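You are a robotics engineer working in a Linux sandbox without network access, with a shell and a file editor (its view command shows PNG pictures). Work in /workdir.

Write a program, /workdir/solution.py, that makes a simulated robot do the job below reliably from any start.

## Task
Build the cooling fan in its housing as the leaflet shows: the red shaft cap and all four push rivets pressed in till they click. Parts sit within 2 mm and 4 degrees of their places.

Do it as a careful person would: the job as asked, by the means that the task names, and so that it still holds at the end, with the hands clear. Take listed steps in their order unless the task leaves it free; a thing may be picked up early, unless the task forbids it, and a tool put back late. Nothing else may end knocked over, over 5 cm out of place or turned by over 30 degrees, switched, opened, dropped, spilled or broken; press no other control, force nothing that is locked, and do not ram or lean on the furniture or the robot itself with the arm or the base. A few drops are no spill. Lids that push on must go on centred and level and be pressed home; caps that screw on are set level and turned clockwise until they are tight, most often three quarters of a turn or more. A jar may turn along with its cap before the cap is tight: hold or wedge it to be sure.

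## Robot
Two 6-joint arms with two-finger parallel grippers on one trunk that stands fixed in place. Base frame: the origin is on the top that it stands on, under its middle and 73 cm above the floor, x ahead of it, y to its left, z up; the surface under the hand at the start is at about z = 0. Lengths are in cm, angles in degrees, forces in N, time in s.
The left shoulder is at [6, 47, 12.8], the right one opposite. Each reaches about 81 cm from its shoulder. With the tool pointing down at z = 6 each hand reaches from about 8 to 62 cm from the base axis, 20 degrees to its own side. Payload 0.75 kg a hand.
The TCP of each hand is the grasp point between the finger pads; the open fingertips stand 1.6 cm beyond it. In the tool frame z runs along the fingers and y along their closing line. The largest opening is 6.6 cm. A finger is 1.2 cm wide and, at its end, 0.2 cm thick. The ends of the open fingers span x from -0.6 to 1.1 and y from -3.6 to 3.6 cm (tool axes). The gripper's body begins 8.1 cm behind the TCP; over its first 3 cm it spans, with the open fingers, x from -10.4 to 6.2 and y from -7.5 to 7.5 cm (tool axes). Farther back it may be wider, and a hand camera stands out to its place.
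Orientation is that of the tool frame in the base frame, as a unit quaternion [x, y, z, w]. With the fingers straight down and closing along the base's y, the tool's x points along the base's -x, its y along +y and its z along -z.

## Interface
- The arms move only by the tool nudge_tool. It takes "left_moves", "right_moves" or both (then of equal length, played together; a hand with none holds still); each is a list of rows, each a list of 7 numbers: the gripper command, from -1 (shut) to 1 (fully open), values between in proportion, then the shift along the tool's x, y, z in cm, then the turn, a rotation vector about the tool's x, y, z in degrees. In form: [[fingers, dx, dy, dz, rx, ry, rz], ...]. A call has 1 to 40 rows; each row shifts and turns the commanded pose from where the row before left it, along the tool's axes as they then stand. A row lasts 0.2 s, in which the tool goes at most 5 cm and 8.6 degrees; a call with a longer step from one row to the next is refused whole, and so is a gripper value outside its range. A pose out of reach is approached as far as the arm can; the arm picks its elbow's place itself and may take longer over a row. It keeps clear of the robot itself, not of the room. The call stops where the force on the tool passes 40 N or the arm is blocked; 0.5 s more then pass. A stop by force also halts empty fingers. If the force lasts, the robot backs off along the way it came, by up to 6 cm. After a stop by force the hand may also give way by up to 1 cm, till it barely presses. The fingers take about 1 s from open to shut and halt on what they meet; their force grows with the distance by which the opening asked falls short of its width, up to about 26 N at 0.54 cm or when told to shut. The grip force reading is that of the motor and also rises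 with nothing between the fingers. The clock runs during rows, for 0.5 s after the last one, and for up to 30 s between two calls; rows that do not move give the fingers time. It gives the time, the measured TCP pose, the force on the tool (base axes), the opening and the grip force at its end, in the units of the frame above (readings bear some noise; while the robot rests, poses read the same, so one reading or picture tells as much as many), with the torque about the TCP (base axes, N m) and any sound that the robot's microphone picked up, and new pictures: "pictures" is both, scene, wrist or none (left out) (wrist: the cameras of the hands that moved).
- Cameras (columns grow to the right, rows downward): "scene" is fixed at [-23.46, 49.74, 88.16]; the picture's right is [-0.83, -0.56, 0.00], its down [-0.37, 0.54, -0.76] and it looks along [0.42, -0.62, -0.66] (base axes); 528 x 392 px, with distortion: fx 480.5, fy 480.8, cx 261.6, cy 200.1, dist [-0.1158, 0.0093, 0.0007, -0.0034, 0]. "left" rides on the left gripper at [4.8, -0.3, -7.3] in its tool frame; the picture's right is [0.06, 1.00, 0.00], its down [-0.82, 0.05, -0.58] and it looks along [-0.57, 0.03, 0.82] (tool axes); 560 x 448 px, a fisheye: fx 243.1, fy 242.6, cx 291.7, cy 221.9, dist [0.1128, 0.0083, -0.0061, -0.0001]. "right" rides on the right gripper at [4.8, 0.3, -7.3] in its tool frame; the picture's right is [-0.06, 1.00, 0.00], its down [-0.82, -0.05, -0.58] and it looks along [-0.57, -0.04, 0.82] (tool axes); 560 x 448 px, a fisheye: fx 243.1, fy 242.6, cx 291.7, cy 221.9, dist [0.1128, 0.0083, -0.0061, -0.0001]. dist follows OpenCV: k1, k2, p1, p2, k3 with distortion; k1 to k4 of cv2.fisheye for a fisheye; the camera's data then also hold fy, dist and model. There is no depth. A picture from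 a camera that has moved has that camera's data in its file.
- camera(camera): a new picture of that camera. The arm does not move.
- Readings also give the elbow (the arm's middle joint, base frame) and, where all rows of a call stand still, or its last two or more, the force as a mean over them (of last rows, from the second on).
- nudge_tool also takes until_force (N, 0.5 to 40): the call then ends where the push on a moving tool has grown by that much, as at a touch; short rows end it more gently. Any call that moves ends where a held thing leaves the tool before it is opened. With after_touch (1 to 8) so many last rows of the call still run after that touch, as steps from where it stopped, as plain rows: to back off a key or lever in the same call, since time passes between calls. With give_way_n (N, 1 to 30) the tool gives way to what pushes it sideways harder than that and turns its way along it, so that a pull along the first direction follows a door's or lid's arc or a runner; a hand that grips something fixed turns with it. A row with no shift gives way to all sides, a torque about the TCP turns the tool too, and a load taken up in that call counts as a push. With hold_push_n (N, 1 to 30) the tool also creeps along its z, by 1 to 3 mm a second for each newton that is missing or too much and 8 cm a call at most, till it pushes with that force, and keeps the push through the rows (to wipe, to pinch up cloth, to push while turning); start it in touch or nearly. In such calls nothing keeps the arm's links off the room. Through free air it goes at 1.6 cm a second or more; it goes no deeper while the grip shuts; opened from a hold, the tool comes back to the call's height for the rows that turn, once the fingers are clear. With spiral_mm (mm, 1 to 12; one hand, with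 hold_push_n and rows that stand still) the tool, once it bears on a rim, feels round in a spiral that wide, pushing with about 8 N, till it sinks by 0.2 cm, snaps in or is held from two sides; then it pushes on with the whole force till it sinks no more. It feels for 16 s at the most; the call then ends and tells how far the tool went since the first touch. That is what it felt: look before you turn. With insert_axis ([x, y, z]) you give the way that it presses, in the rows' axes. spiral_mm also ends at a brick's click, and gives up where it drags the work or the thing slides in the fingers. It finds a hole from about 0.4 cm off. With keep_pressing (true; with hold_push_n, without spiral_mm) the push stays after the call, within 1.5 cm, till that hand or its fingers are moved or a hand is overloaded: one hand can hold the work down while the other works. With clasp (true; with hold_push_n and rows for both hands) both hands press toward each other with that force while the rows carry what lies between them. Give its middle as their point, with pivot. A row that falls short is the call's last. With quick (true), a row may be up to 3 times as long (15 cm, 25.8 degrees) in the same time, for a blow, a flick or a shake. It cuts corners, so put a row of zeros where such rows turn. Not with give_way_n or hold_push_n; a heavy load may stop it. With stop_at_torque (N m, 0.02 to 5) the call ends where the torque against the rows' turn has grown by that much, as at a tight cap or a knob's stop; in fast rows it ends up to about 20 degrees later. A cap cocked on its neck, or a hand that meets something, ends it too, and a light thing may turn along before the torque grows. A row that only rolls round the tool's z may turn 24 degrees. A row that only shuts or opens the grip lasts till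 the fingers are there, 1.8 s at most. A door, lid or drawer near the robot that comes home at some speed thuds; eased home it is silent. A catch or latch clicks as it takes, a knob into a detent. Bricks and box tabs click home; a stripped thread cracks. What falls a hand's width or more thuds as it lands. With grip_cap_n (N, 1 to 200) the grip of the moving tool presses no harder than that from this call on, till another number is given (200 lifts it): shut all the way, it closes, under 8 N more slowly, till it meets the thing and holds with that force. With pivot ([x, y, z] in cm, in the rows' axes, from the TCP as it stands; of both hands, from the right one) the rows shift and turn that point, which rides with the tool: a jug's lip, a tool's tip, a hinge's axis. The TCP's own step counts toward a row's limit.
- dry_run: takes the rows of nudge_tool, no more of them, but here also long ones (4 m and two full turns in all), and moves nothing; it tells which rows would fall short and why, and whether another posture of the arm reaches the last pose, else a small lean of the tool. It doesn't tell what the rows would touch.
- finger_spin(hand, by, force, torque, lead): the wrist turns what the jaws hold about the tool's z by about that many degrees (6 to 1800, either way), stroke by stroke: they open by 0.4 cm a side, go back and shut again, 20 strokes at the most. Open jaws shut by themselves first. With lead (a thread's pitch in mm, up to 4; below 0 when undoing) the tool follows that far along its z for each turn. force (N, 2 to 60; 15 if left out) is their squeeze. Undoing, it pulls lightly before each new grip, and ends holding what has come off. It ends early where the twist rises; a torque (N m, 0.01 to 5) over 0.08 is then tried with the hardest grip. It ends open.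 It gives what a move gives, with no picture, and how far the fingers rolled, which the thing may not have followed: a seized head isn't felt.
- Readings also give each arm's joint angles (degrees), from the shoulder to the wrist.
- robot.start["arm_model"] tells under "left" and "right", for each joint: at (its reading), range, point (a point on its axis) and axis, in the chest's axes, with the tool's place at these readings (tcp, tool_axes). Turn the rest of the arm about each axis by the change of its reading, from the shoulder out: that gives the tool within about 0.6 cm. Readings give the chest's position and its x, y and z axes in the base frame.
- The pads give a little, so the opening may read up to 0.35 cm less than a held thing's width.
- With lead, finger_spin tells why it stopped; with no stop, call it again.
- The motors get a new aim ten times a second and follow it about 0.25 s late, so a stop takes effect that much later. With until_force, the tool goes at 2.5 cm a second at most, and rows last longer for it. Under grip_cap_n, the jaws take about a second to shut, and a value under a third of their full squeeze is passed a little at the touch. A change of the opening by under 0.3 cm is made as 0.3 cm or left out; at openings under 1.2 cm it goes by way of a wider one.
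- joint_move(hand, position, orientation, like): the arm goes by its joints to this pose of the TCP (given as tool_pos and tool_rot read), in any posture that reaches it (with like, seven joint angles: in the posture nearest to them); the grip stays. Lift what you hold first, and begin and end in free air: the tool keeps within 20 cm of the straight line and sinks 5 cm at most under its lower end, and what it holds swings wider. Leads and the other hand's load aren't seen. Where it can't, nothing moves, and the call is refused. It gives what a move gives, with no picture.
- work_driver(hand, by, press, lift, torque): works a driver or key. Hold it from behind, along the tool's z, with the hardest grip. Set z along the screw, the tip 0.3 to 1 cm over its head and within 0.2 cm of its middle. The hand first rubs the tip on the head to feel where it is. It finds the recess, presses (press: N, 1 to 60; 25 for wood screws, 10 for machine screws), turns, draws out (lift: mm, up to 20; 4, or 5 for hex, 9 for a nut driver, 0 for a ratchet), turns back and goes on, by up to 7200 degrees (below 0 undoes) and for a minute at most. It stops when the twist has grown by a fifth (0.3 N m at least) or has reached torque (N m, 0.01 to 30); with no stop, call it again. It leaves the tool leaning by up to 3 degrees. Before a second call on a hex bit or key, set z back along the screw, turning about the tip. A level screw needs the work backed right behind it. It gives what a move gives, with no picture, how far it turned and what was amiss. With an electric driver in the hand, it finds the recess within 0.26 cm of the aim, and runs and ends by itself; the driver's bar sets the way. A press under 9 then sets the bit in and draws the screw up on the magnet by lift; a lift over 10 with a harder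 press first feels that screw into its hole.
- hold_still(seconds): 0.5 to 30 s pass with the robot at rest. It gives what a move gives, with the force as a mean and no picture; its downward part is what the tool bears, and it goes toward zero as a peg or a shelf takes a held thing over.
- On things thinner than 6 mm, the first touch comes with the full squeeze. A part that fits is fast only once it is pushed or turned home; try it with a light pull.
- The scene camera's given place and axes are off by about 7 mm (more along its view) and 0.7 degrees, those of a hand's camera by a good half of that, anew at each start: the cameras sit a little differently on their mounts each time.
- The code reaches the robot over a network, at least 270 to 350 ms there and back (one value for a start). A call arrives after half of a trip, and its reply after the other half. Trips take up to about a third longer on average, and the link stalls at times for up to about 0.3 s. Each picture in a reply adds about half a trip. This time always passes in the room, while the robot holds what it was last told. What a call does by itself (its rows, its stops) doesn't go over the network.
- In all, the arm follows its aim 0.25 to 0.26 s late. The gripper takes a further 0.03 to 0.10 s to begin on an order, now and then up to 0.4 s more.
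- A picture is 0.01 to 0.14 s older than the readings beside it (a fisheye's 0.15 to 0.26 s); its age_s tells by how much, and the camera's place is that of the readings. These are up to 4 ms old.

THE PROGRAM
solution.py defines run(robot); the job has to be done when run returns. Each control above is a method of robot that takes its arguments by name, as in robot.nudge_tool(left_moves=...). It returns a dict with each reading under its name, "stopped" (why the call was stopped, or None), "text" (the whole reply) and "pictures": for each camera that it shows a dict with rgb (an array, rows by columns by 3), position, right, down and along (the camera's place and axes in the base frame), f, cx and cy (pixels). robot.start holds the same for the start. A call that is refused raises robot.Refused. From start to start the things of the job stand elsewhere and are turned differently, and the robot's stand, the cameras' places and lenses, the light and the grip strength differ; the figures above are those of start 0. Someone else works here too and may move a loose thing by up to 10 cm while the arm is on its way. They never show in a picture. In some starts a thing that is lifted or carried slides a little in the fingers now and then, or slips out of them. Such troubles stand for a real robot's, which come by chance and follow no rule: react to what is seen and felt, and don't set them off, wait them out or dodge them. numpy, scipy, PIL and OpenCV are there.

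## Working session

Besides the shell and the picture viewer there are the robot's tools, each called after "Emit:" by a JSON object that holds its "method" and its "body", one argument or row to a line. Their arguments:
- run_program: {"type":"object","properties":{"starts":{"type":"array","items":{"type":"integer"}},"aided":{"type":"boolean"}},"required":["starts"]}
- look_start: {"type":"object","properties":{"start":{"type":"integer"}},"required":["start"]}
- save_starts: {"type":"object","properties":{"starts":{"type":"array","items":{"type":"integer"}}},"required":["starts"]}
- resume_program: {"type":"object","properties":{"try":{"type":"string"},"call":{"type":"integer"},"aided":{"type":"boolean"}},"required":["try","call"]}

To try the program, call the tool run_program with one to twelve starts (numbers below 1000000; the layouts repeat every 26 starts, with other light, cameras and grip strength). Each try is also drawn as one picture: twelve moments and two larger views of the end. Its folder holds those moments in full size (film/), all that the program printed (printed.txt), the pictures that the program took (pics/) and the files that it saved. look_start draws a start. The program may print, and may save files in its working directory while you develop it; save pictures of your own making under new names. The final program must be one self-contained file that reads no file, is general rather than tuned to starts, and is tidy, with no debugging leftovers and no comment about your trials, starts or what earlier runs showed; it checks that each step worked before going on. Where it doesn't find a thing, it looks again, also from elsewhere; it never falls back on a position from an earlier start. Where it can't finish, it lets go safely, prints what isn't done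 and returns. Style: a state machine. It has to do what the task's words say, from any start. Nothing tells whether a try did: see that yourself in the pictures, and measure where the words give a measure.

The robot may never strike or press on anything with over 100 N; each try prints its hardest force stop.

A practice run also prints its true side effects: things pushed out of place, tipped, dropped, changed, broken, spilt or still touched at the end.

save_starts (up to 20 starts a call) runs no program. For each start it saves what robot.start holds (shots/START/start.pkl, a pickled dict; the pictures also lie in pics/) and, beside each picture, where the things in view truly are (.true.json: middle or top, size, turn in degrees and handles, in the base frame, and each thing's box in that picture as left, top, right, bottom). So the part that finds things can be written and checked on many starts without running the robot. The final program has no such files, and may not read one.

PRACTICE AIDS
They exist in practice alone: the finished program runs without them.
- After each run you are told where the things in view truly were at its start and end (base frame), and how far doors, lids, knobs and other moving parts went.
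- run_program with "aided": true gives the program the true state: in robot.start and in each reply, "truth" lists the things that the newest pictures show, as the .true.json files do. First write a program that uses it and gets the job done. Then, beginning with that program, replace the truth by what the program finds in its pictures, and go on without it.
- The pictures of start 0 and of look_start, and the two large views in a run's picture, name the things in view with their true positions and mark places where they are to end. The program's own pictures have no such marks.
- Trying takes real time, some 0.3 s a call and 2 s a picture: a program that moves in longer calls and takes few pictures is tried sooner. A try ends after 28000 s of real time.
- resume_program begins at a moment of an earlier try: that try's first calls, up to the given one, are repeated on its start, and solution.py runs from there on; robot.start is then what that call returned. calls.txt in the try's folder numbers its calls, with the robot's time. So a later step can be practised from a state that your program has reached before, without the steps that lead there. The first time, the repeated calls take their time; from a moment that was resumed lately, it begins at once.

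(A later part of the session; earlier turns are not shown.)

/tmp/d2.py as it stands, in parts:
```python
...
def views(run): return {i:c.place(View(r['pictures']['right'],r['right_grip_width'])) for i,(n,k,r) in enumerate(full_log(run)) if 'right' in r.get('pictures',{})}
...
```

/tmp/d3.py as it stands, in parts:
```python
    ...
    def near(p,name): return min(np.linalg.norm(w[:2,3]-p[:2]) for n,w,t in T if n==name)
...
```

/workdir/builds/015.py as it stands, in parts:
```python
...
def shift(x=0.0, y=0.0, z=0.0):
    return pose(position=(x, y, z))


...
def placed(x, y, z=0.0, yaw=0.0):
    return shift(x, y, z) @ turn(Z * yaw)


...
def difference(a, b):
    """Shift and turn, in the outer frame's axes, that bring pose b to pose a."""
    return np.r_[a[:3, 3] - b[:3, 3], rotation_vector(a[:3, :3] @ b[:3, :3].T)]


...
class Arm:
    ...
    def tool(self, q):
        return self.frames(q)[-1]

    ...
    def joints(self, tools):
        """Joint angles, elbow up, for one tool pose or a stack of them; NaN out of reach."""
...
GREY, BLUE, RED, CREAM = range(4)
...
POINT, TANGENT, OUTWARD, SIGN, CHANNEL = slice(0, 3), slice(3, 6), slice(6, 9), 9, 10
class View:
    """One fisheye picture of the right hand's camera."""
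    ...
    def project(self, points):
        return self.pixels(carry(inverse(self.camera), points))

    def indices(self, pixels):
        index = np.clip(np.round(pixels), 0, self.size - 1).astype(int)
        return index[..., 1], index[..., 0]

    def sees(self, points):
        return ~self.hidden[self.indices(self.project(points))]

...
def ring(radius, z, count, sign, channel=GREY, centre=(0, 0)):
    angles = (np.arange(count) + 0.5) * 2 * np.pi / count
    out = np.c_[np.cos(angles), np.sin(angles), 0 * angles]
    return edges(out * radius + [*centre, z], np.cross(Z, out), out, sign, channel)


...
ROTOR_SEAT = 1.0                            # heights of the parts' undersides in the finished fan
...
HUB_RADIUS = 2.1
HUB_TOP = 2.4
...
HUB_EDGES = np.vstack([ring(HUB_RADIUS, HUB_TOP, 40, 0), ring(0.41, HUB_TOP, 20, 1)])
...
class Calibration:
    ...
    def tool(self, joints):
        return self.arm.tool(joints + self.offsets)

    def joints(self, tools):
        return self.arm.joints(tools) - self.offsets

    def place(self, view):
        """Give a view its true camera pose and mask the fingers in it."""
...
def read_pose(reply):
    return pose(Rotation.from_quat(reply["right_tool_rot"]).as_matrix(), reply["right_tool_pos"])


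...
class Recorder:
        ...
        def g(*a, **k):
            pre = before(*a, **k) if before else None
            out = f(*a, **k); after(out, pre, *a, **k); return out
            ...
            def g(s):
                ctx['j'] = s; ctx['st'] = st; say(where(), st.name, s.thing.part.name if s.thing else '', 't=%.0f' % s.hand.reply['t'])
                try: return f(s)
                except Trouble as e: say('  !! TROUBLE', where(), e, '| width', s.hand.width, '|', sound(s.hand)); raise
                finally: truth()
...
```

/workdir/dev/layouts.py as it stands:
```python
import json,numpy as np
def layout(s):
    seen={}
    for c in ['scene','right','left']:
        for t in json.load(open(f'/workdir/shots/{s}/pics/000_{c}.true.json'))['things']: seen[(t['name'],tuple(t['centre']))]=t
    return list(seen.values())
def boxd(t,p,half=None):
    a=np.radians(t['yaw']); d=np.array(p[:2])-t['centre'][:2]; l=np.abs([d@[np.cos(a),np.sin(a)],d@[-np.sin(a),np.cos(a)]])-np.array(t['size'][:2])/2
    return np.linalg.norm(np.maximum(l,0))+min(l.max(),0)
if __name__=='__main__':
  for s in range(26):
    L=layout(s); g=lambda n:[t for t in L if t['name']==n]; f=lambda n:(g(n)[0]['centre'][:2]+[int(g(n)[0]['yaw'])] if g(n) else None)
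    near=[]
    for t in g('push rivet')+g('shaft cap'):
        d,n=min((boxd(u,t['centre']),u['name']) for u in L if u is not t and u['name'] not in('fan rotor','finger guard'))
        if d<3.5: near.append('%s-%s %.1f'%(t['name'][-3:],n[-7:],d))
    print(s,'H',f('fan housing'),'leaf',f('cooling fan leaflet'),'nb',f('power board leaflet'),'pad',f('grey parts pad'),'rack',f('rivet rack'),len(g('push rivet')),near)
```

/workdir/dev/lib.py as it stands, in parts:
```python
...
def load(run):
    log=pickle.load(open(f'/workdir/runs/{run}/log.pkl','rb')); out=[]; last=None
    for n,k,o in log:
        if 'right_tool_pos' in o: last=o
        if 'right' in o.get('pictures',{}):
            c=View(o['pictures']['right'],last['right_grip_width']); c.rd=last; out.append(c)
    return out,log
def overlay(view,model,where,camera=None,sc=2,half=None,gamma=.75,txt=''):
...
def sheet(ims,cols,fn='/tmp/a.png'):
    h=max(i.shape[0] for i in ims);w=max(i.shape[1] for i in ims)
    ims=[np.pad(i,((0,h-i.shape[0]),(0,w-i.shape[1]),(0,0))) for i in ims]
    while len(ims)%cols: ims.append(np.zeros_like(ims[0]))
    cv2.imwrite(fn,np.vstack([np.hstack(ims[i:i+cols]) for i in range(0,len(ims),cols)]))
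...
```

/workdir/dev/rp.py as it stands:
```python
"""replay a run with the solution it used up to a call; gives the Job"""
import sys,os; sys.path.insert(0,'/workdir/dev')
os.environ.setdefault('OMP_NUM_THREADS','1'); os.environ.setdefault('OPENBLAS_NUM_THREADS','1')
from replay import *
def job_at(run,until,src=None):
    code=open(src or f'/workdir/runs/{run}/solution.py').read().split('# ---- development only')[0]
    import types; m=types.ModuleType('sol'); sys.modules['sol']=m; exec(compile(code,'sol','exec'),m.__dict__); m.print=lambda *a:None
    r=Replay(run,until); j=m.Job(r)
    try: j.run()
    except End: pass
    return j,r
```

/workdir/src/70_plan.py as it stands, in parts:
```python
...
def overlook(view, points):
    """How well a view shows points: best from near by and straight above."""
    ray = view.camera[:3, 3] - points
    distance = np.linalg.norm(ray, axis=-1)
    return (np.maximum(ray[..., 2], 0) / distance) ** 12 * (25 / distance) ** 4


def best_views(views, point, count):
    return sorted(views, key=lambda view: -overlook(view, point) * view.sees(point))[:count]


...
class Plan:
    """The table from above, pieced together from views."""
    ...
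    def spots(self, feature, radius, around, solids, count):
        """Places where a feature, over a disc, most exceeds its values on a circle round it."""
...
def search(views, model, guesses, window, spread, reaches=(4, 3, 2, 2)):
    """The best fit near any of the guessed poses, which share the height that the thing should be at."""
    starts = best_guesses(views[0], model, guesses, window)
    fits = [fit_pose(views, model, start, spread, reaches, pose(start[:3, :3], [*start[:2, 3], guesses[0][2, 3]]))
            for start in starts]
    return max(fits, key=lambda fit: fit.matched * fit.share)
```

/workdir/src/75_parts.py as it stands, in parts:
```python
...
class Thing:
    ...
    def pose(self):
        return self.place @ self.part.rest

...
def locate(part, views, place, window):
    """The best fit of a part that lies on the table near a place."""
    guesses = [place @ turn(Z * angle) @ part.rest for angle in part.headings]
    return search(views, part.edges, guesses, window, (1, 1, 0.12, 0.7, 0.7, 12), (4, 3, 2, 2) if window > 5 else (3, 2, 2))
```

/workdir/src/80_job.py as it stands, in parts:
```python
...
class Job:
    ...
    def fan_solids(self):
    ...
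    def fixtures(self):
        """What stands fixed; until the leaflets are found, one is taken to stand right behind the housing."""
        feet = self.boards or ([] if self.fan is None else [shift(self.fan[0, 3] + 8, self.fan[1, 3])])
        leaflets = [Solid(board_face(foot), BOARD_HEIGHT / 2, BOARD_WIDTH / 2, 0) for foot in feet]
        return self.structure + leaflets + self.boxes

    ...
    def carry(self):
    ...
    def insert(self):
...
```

```bash
cd /workdir && cat > /tmp/c2.py <<'E'
import sys; sys.path.insert(0,'/workdir/dev')
from rp import *
import numpy as np,cv2
np.set_printoptions(precision=2,suppress=True,linewidth=170)
j,r=job_at('016_start6',308); m=sys.modules['sol']
print(j.thing.place, j.grip)
for n in range(305,317):
    o=r.log[n][2]
    if 'right_tool_pos' in o: 
        t=j.calibration.tool(j.hand.arm.joints(m.read_pose(o))); print(n,r.log[n][0],m.carry(t,m.TIP),o['right_ft_force'],o['right_grip_width'],o['right_grasp_force'],o.get('file'))
print([ (t['name'],t['centre'],t['yaw']) for t in r.log[307][2]['truth']])
ims=[cv2.resize((255*(cv2.imread(r.log[k][2]['file'])[:330,100:480]/255.)**.7).astype(np.uint8),None,fx=1.7,fy=1.7,interpolation=cv2.INTER_CUBIC) for k in (303,307)]
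cv2.imwrite('/tmp/a.png',np.hstack(ims))
E
python /tmp/c2.py; grep "found push" runs/016_start6/out.txt
```

```text
[[ 0.81  0.59  0.   45.44]
 [-0.59  0.81  0.   -1.76]
 [ 0.    0.    1.    0.23]
 [ 0.    0.    0.    1.  ]] Grip(tool=array([[-0.  , -1.  ,  0.  ,  0.44],
       [-0.94,  0.  ,  0.34, -0.26],
       [-0.34,  0.  , -0.94,  1.98],
       [ 0.  ,  0.  ,  0.  ,  1.  ]]), opening=2.9, widths=(1.7, 2.4), cost=1.84, fits=False)
306 nudge_tool [45.95 -1.93  2.92] [6.5, 7.9, -1.1] 2.88 0.1 None
307 nudge_tool [45.95 -1.94  2.93] [5.2, 7.0, -0.1] 2.88 0.0 /workdir/runs/016_start6/pics/348_right.png
308 nudge_tool [45.77 -2.21  1.82] [6.9, 5.9, -1.0] 2.88 0.0 None
309 nudge_tool [45.77 -2.04  2.01] [-4.8, -6.3, 0.4] 2.88 0.1 None
310 nudge_tool [45.82 -2.07  0.93] [0.6, 0.5, 2.0] 2.88 0.0 None
311 nudge_tool [45.85 -2.07  0.44] [0.3, -1.1, 1.8] 2.88 0.0 None
312 nudge_tool [45.79 -1.86  0.72] [2.0, 1.7, -2.7] 2.88 0.1 None
313 nudge_tool [45.76 -1.95  0.55] [4.4, 5.5, -1.2] 2.88 0.1 None
314 nudge_tool [45.73 -2.03  0.61] [3.2, 2.9, -0.8] 0.81 28.1 None
315 nudge_tool [45.72 -2.04  0.56] [4.9, 6.5, -1.2] 2.91 0.0 None
316 nudge_tool [45.57 -2.18  2.19] [0.1, 0.7, -3.1] 2.91 0.0 None
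[('fan housing', [37.0, -10.9, 2.1], 95.0), ('fan rotor', [37.0, -10.9, 2.2], -67.0), ('finger guard', [36.9, -11.0, 4.9], -175.0), ('shaft cap', [37.0, -10.9, 4.0], 160.0), ('push rivet', [31.3, -6.1, 4.1], 179.0), ('push rivet', [42.6, -15.7, 4.0], 147.0), ('push rivet', [44.7, -1.3, 0.7], -35.0), ('push rivet', [41.8, -5.3, 4.1], 136.0), ('finned rectifier', [42.0, 6.3, 3.0], 0.0), ('board transformer', [34.0, 6.2, 2.9], 0.0), ('control card', [41.5, 12.9, 3.2], 180.0), ('grey parts pad', [35.0, 9.5, 1.1], -90.0), ('cartridge fuse', [33.5, 12.8, 1.7], -90.0), ('terminal block', [27.0, 6.2, 2.0], -90.0), ('cartridge fuse', [27.5, 12.8, 1.7], -90.0), ('rivet rack', [24.0, -14.0, 0.8], -90.0)]
  found push rivet ['46.4 -21.8 -82 0.95', '19.4 -16.0 -130 0.90', '15.6 -12.2 100 0.83', '45.5 -1.6 -178 0.70']
  found push rivet ['47.3 11.9 -107 0.71']
  found push rivet ['47.2 11.9 -108 0.69']
```

View /tmp/a.png

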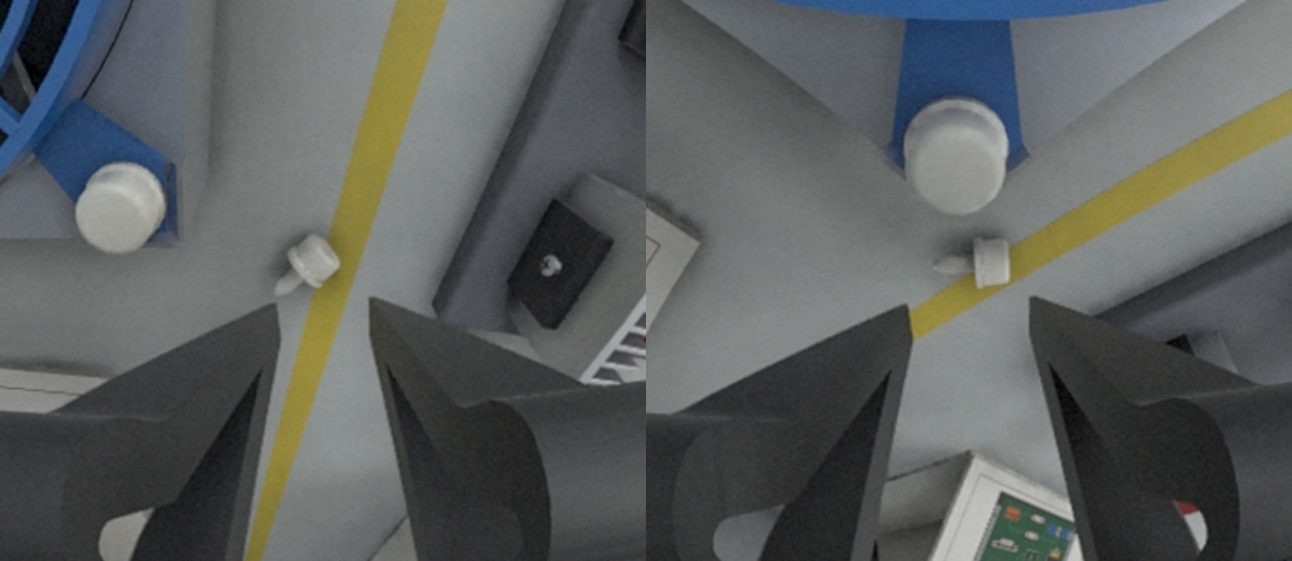

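```bash
cd /workdir && cat > /tmp/l1.py <<'E'
import sys; sys.path.insert(0,'/workdir/dev')
from layouts import *
def full(s):
    L=layout(s); g=lambda n:[t for t in L if t['name']==n]
    if not g('rivet rack'):
        p=g('grey parts pad')
        if p: L.append(dict(name='rivet rack',centre=[p[0]['centre'][0]-11,p[0]['centre'][1]-23.5,.8],yaw=-90,size=[18,3.6,1.5]))
    return L
for s in range(26):
    L=full(s); g=lambda n:[t for t in L if t['name']==n]; near=[]
    for t in g('push rivet')+g('shaft cap'):
        a=np.radians(t['yaw']); u=np.array([np.cos(a),np.sin(a)]); v=u[::-1]*[-1,1]; c=np.array(t['centre'][:2])
        pts=[c+u*x+v*y for x,y in ((-1.04,.6),(-1.04,-.6),(-.14,.66),(-.14,-.66),(1.04,0))] if t['name']!='shaft cap' else [c+.8*np.array([np.cos(k),np.sin(k)]) for k in range(7)]
        for o in L:
            if o['name'] in('rivet rack','grey parts pad','fan housing'):
                d=min(boxd(o,p) for p in pts)
                if d<2.2: near.append('%s(%.0f,%.0f,%d)-%s %.1f'%(t['name'][-3:],*c,t['yaw'],o['name'][-4:],d))
    for n in('fan rotor','finger guard','fan housing'):
        for t in g(n):
            for o in g('rivet rack'):
                d=boxd(o,t['centre'])-6
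                if d<1.5: near.append('%s-rack %.1f'%(n[-5:],d))
    print(s,[o['centre'][:2] for o in g('rivet rack')],len(g('push rivet')),near)
E
python /tmp/l1.py
```

```text
0 [[19.0, -9.0]] 4 []
1 [[24.0, -14.0]] 4 ['vet(36,-1,-90)-sing 2.1', 'vet(28,-13,-54)-sing 1.4', 'vet(28,-13,-54)-rack 0.9']
2 [[19.0, -9.0]] 4 ['vet(23,-7,146)-rack 1.5']
3 [[19.0, -14.0]] 4 []
4 [[19.0, -9.0]] 4 ['vet(16,-20,28)-rack 1.1']
5 [[19.0, -9.0]] 4 ['vet(15,-11,-48)-rack 1.3']
6 [[24.0, -14.0]] 3 []
7 [[19.0, -9.0]] 4 []
8 [[19.0, -9.0]] 4 ['vet(24,-1,17)-rack 1.6', 'vet(24,-6,-34)-rack 1.6']
9 [[24.0, -9.0]] 4 []
10 [[24.0, -9.0]] 4 ['vet(19,-2,148)-rack 1.8']
11 [[19.0, -9.0]] 4 []
12 [[19.0, -9.0]] 4 ['vet(26,2,104)-sing 1.8']
13 [[24.0, -9.0]] 4 []
14 [[24.0, -9.0]] 4 ['vet(22,10,-149)- pad 1.7']
15 [[19.0, -9.0]] 4 []
16 [[19.0, -9.0]] 4 ['vet(23,-9,-97)-rack 1.7', 'vet(15,-12,114)-rack 1.2']
17 [[24.0, -9.0]] 4 []
18 [[19.0, -9.0]] 4 []
19 [[19.0, -9.0]] 4 []
20 [[19.0, -9.0]] 4 []
21 [[19.0, -9.0]] 4 []
22 [[24.0, -9.0]] 4 ['vet(19,-9,-9)-rack 1.8', 'vet(27,-3,-8)-rack 0.4']
23 [[19.0, -9.0]] 4 []
24 [[24.0, -9.0]] 4 ['vet(27,-12,-79)-rack 0.4']
25 [[19.0, -9.0]] 4 []
```

```bash
cd /workdir && cat > /tmp/r1.py <<'E'
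import sys; sys.path.insert(0,'/workdir/dev')
from rp import *
import re,pickle,numpy as np,glob
out={}
for d in sorted(glob.glob('/workdir/runs/01[56]_start*')):
    run=d.split('/')[-1]; t=open(d+'/out.txt').read()
    n=int(re.search(r'(\d+) CHECK rotor',t).group(1))+1
    j,r=job_at(run,n); m=sys.modules['sol']
    pic=r.log[n][2]['pictures']['right']; v=j.calibration.place(m.View(pic,r.log[n][2]['right_grip_width']))
    pics=[(pic,v.opening,v.camera,v.hidden)]
    out[run]=dict(fan=j.fan,pos=pics,neg=[(dict(rgb=w.rgb,f=w.focal[0],fy=w.focal[1],cx=w.centre[0],cy=w.centre[1],dist=w.distortion,right=[1,0,0],down=[0,1,0],along=[0,0,1],position=[0,0,0]),w.opening,w.camera,w.hidden) for w in j.views[8:17]] if 0 else None)
    log=r.log; neg=[]
    k=int(re.search(r'(\d+) CIRCLE',t).group(1)); k2=int(re.search(r'(\d+) MAP',t).group(1))
    for i in range(k,k2+1):
        o=log[i][2]
        if 'file' in o: w=j.calibration.place(m.View(o['pictures']['right'],6.6)); neg.append((o['pictures']['right'],6.6,w.camera,w.hidden))
    out[run]['neg']=neg[1:5]
pickle.dump(out,open('/tmp/rot.pkl','wb'))
E
time python /tmp/r1.py; cat > /tmp/r2.py <<'E'
import sys; sys.path.insert(0,'/workdir/dev')
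from lib import *
D=pickle.load(open('/tmp/rot.pkl','rb'))
def mk(p): v=View(p[0],p[1]); v.camera=p[2]; v.hidden=p[3]; return v
hub=lambda view,eye: HUB_EDGES
ims=[]
for run,d in D.items():
    seat=d['fan']@shift(z=ROTOR_SEAT); s=run
    for i,p in enumerate(d['pos']+d['neg']):
        v=mk(p); f=search([v],hub,[seat],6,(0.3,0.3,0.3,2,2,5),(3,2,2)); s+=' | %d %.2f %s'%(f.matched,f.share,difference(f.pose,seat)[:3] if i==0 else '')
        if i==0: ims.append(overlay(v,hub,f.pose,sc=1,half=110,gamma=.6,txt=run))
    print(s)
sheet(ims,6)
E
python /tmp/r2.py
```

```text
015_start0 | 39 0.65 [0.   0.   0.03] | 31 0.52  | 29 0.48  | 24 0.40  | 24 0.40 
015_start5 | 44 0.73 [ 0.02  0.02 -0.06] | 26 0.43  | 26 0.43  | 22 0.37  | 18 0.30 
016_start1 | 42 0.70 [ 0.05  0.   -0.08] | 28 0.47  | 26 0.43  | 26 0.43  | 21 0.35 
016_start11 | 38 0.63 [ 0.02 -0.03 -0.03] | 18 0.30  | 32 0.53  | 22 0.37  | 22 0.37 
016_start14 | 39 0.65 [-0.02  0.02 -0.03] | 26 0.43  | 33 0.55  | 28 0.47  | 27 0.45 
016_start19 | 40 0.67 [ 0.05  0.07 -0.07] | 35 0.58  | 23 0.38  | 25 0.42  | 24 0.40 
016_start22 | 41 0.68 [0.   0.02 0.01] | 23 0.38  | 28 0.47  | 31 0.52  | 33 0.55 
016_start24 | 36 0.60 [ 0.02  0.03 -0.04] | 18 0.30  | 22 0.37  | 23 0.38  | 26 0.43 
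016_start3 | 45 0.75 [ 0.02  0.02 -0.04] | 28 0.47  | 24 0.40  | 25 0.42  | 36 0.60 
016_start4 | 32 0.53 [0.02 0.01 0.01] | 29 0.48  | 22 0.37  | 22 0.37  | 27 0.45 
016_start6 | 40 0.67 [ 0.05 -0.   -0.07] | 26 0.43  | 16 0.27  | 20 0.33  | 25 0.42 
016_start9 | 42 0.70 [-0.01  0.03 -0.01] | 25 0.42  | 24 0.40  | 25 0.42  | 23 0.38 
real	1m36.794s
user	1m36.439s
sys	0m1.732s
```

View /tmp/a.png

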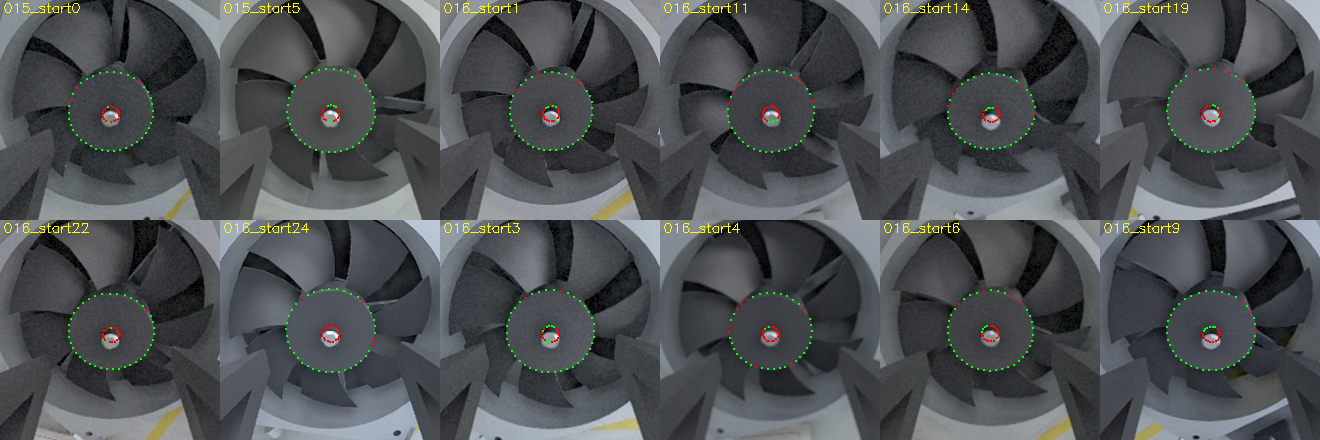

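```bash
cd /workdir && cat > /tmp/r3.py <<'E'
import sys; sys.path.insert(0,'/workdir/dev')
from lib import *
D=pickle.load(open('/tmp/rot.pkl','rb'))
def mk(p): v=View(p[0],p[1]); v.camera=p[2]; v.hidden=p[3]; return v
R=ring(HUB_RADIUS, HUB_TOP, 40, 0)
for run,d in D.items():
    s=run
    for i,p in enumerate(d['pos']+d['neg']):
        v=mk(p); f=search([v],lambda v,e:R,[d['fan']@shift(z=1)],6,(0.3,0.3,0.3,2,2,5),(3,2,2))
        def samp(pts): return v.channels[(slice(None),)+v.indices(v.project(carry(d['fan'],pts)))]
        face=samp(np.vstack([ring(r,3.4,24,0)[:,POINT] for r in(1.2,1.7)])); tip=samp(np.vstack([ring(r,4.15,12,0)[:,POINT] for r in(.05,.15,.25)]))
        lv=np.median(face[GREY])
        s+=' | %.2f %.2f %.2f %.2f %.1f'%(f.share,lv,np.percentile(face[GREY],90)/lv,np.percentile(face[RED],90)/(lv+.3),np.percentile(tip[GREY],80)/lv)
    print(s)
E
python /tmp/r3.py
```

```text
015_start0 | 0.93 0.26 1.07 0.02 3.2 | 0.53 0.42 1.14 0.43 1.9 | 0.47 0.42 1.49 0.52 2.5 | 0.53 0.48 1.38 0.47 2.2 | 0.45 0.42 1.30 0.24 2.6
015_start5 | 0.97 0.27 1.08 0.01 2.9 | 0.45 0.46 1.45 0.45 2.3 | 0.53 0.41 1.25 0.41 2.0 | 0.40 0.44 1.45 0.50 2.4 | 0.28 0.52 1.37 0.47 2.2
016_start1 | 0.93 0.29 1.08 0.03 3.1 | 0.57 0.42 1.23 0.46 2.0 | 0.50 0.53 1.35 0.46 2.2 | 0.50 0.43 1.37 0.42 2.4 | 0.47 0.41 1.29 0.21 2.7
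016_start11 | 0.85 0.24 1.07 0.02 3.1 | 0.42 0.51 1.40 0.51 2.3 | 0.53 0.41 1.72 0.63 3.1 | 0.47 0.49 1.42 0.54 2.4 | 0.47 0.44 1.39 0.46 2.6
016_start14 | 0.90 0.28 1.08 0.02 3.6 | 0.47 0.55 1.21 0.43 2.1 | 0.53 0.56 1.26 0.49 2.1 | 0.47 0.45 1.31 0.44 2.3 | 0.60 0.34 1.81 0.24 4.8
016_start19 | 0.88 0.29 1.13 0.02 3.1 | 0.53 0.41 1.27 0.45 2.2 | 0.33 0.43 1.35 0.42 2.5 | 0.40 0.49 1.32 0.45 2.3 | 0.50 0.42 1.27 0.18 2.6
016_start22 | 0.97 0.29 1.05 0.03 3.4 | 0.45 0.54 1.32 0.48 2.2 | 0.53 0.59 1.28 0.50 2.1 | 0.55 0.40 1.49 0.48 2.6 | 0.53 0.51 1.32 0.52 2.4
016_start24 | 0.90 0.28 1.04 0.01 3.1 | 0.45 0.55 1.41 0.52 2.2 | 0.45 0.45 1.47 0.51 2.5 | 0.38 0.55 1.40 0.54 2.3 | 0.50 0.37 1.35 0.43 2.2
016_start3 | 0.97 0.30 1.14 0.01 3.0 | 0.50 0.40 1.16 0.42 1.9 | 0.53 0.50 1.32 0.50 2.2 | 0.35 0.50 1.16 0.41 2.0 | 0.62 0.47 1.24 0.38 2.2
016_start4 | 0.80 0.25 1.04 0.01 3.2 | 0.47 0.44 1.22 0.44 2.1 | 0.38 0.49 1.41 0.47 2.4 | 0.35 0.42 1.29 0.42 2.4 | 0.55 0.35 1.42 0.07 3.1
016_start6 | 0.88 0.27 1.12 0.01 3.4 | 0.42 0.45 1.35 0.47 2.1 | 0.45 0.50 1.45 0.48 2.4 | 0.40 0.45 1.45 0.38 2.3 | 0.42 0.44 1.29 0.20 2.9
016_start9 | 0.93 0.29 1.12 0.01 3.5 | 0.53 0.48 1.48 0.41 2.4 | 0.40 0.53 1.34 0.50 2.2 | 0.45 0.45 1.36 0.49 2.4 | 0.40 0.33 2.23 0.40 5.9
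```

```bash
cd /workdir && cat > /tmp/c3.py <<'E'
import sys; sys.path.insert(0,'/workdir/dev')
from rp import *
import numpy as np,cv2,pickle
np.set_printoptions(precision=2,suppress=True,linewidth=170)
j,r=job_at('016_start6',381); m=sys.modules['sol']
plan=m.Plan(j.views,j.shoulder); 
sp=plan.spots(plan.gleam,.5,1.3,j.fixtures()+j.fan_solids(),12); print(np.array(sp))
p=np.array([46.2,-1.8,.6]); vs=m.best_views(j.views,p,4); ims=[]
for v in vs:
    f=m.locate(m.RIVET,[v],m.placed(*p[:2]),8); print(m.overlook(v,p),v.sees(p),f.matched,f.share,f.pose[:3,3])
    u=v.project(p).astype(int); im=(255*(v.rgb[:,:,::-1]/255.)**.7).astype(np.uint8); im[v.hidden]=im[v.hidden]*[.6,.6,1]; im=np.pad(im,((50,50),(50,50),(0,0)))[u[1]:u[1]+100,u[0]:u[0]+100]; ims.append(cv2.resize(im,None,fx=3,fy=3,interpolation=cv2.INTER_CUBIC))
g=np.clip(plan.gleam[250:350,320:420]*500,0,255).astype(np.uint8); ims.append(cv2.resize(np.dstack([g]*3),None,fx=3,fy=3))
cv2.imwrite('/tmp/a.png',np.hstack(ims))
E
python /tmp/c3.py
```

```text
[[ 46.2   -1.35]
 [ 35.55  15.6 ]
 [ 31.65  19.95]
 [ 29.1   15.6 ]
 [ 43.8   -2.25]
 [ 40.5   -2.55]
 [ 44.7  -17.4 ]
 [ 12.9  -57.  ]
 [  0.75   4.95]
 [ 61.95  -3.9 ]
 [ 39.15   0.45]
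 [ 46.95  10.8 ]]
0.044797966038116505 True 40 0.6779661016949152 [45.83 -1.05  0.64]
0.013216695441054707 True 46 0.6764705882352942 [46.26 -1.36  0.63]
0.008775943854420171 True 34 0.576271186440678 [46.02 -1.94  0.65]
0.006712882654959339 True 23 0.5897435897435898 [45.56 -1.97  0.65]
```

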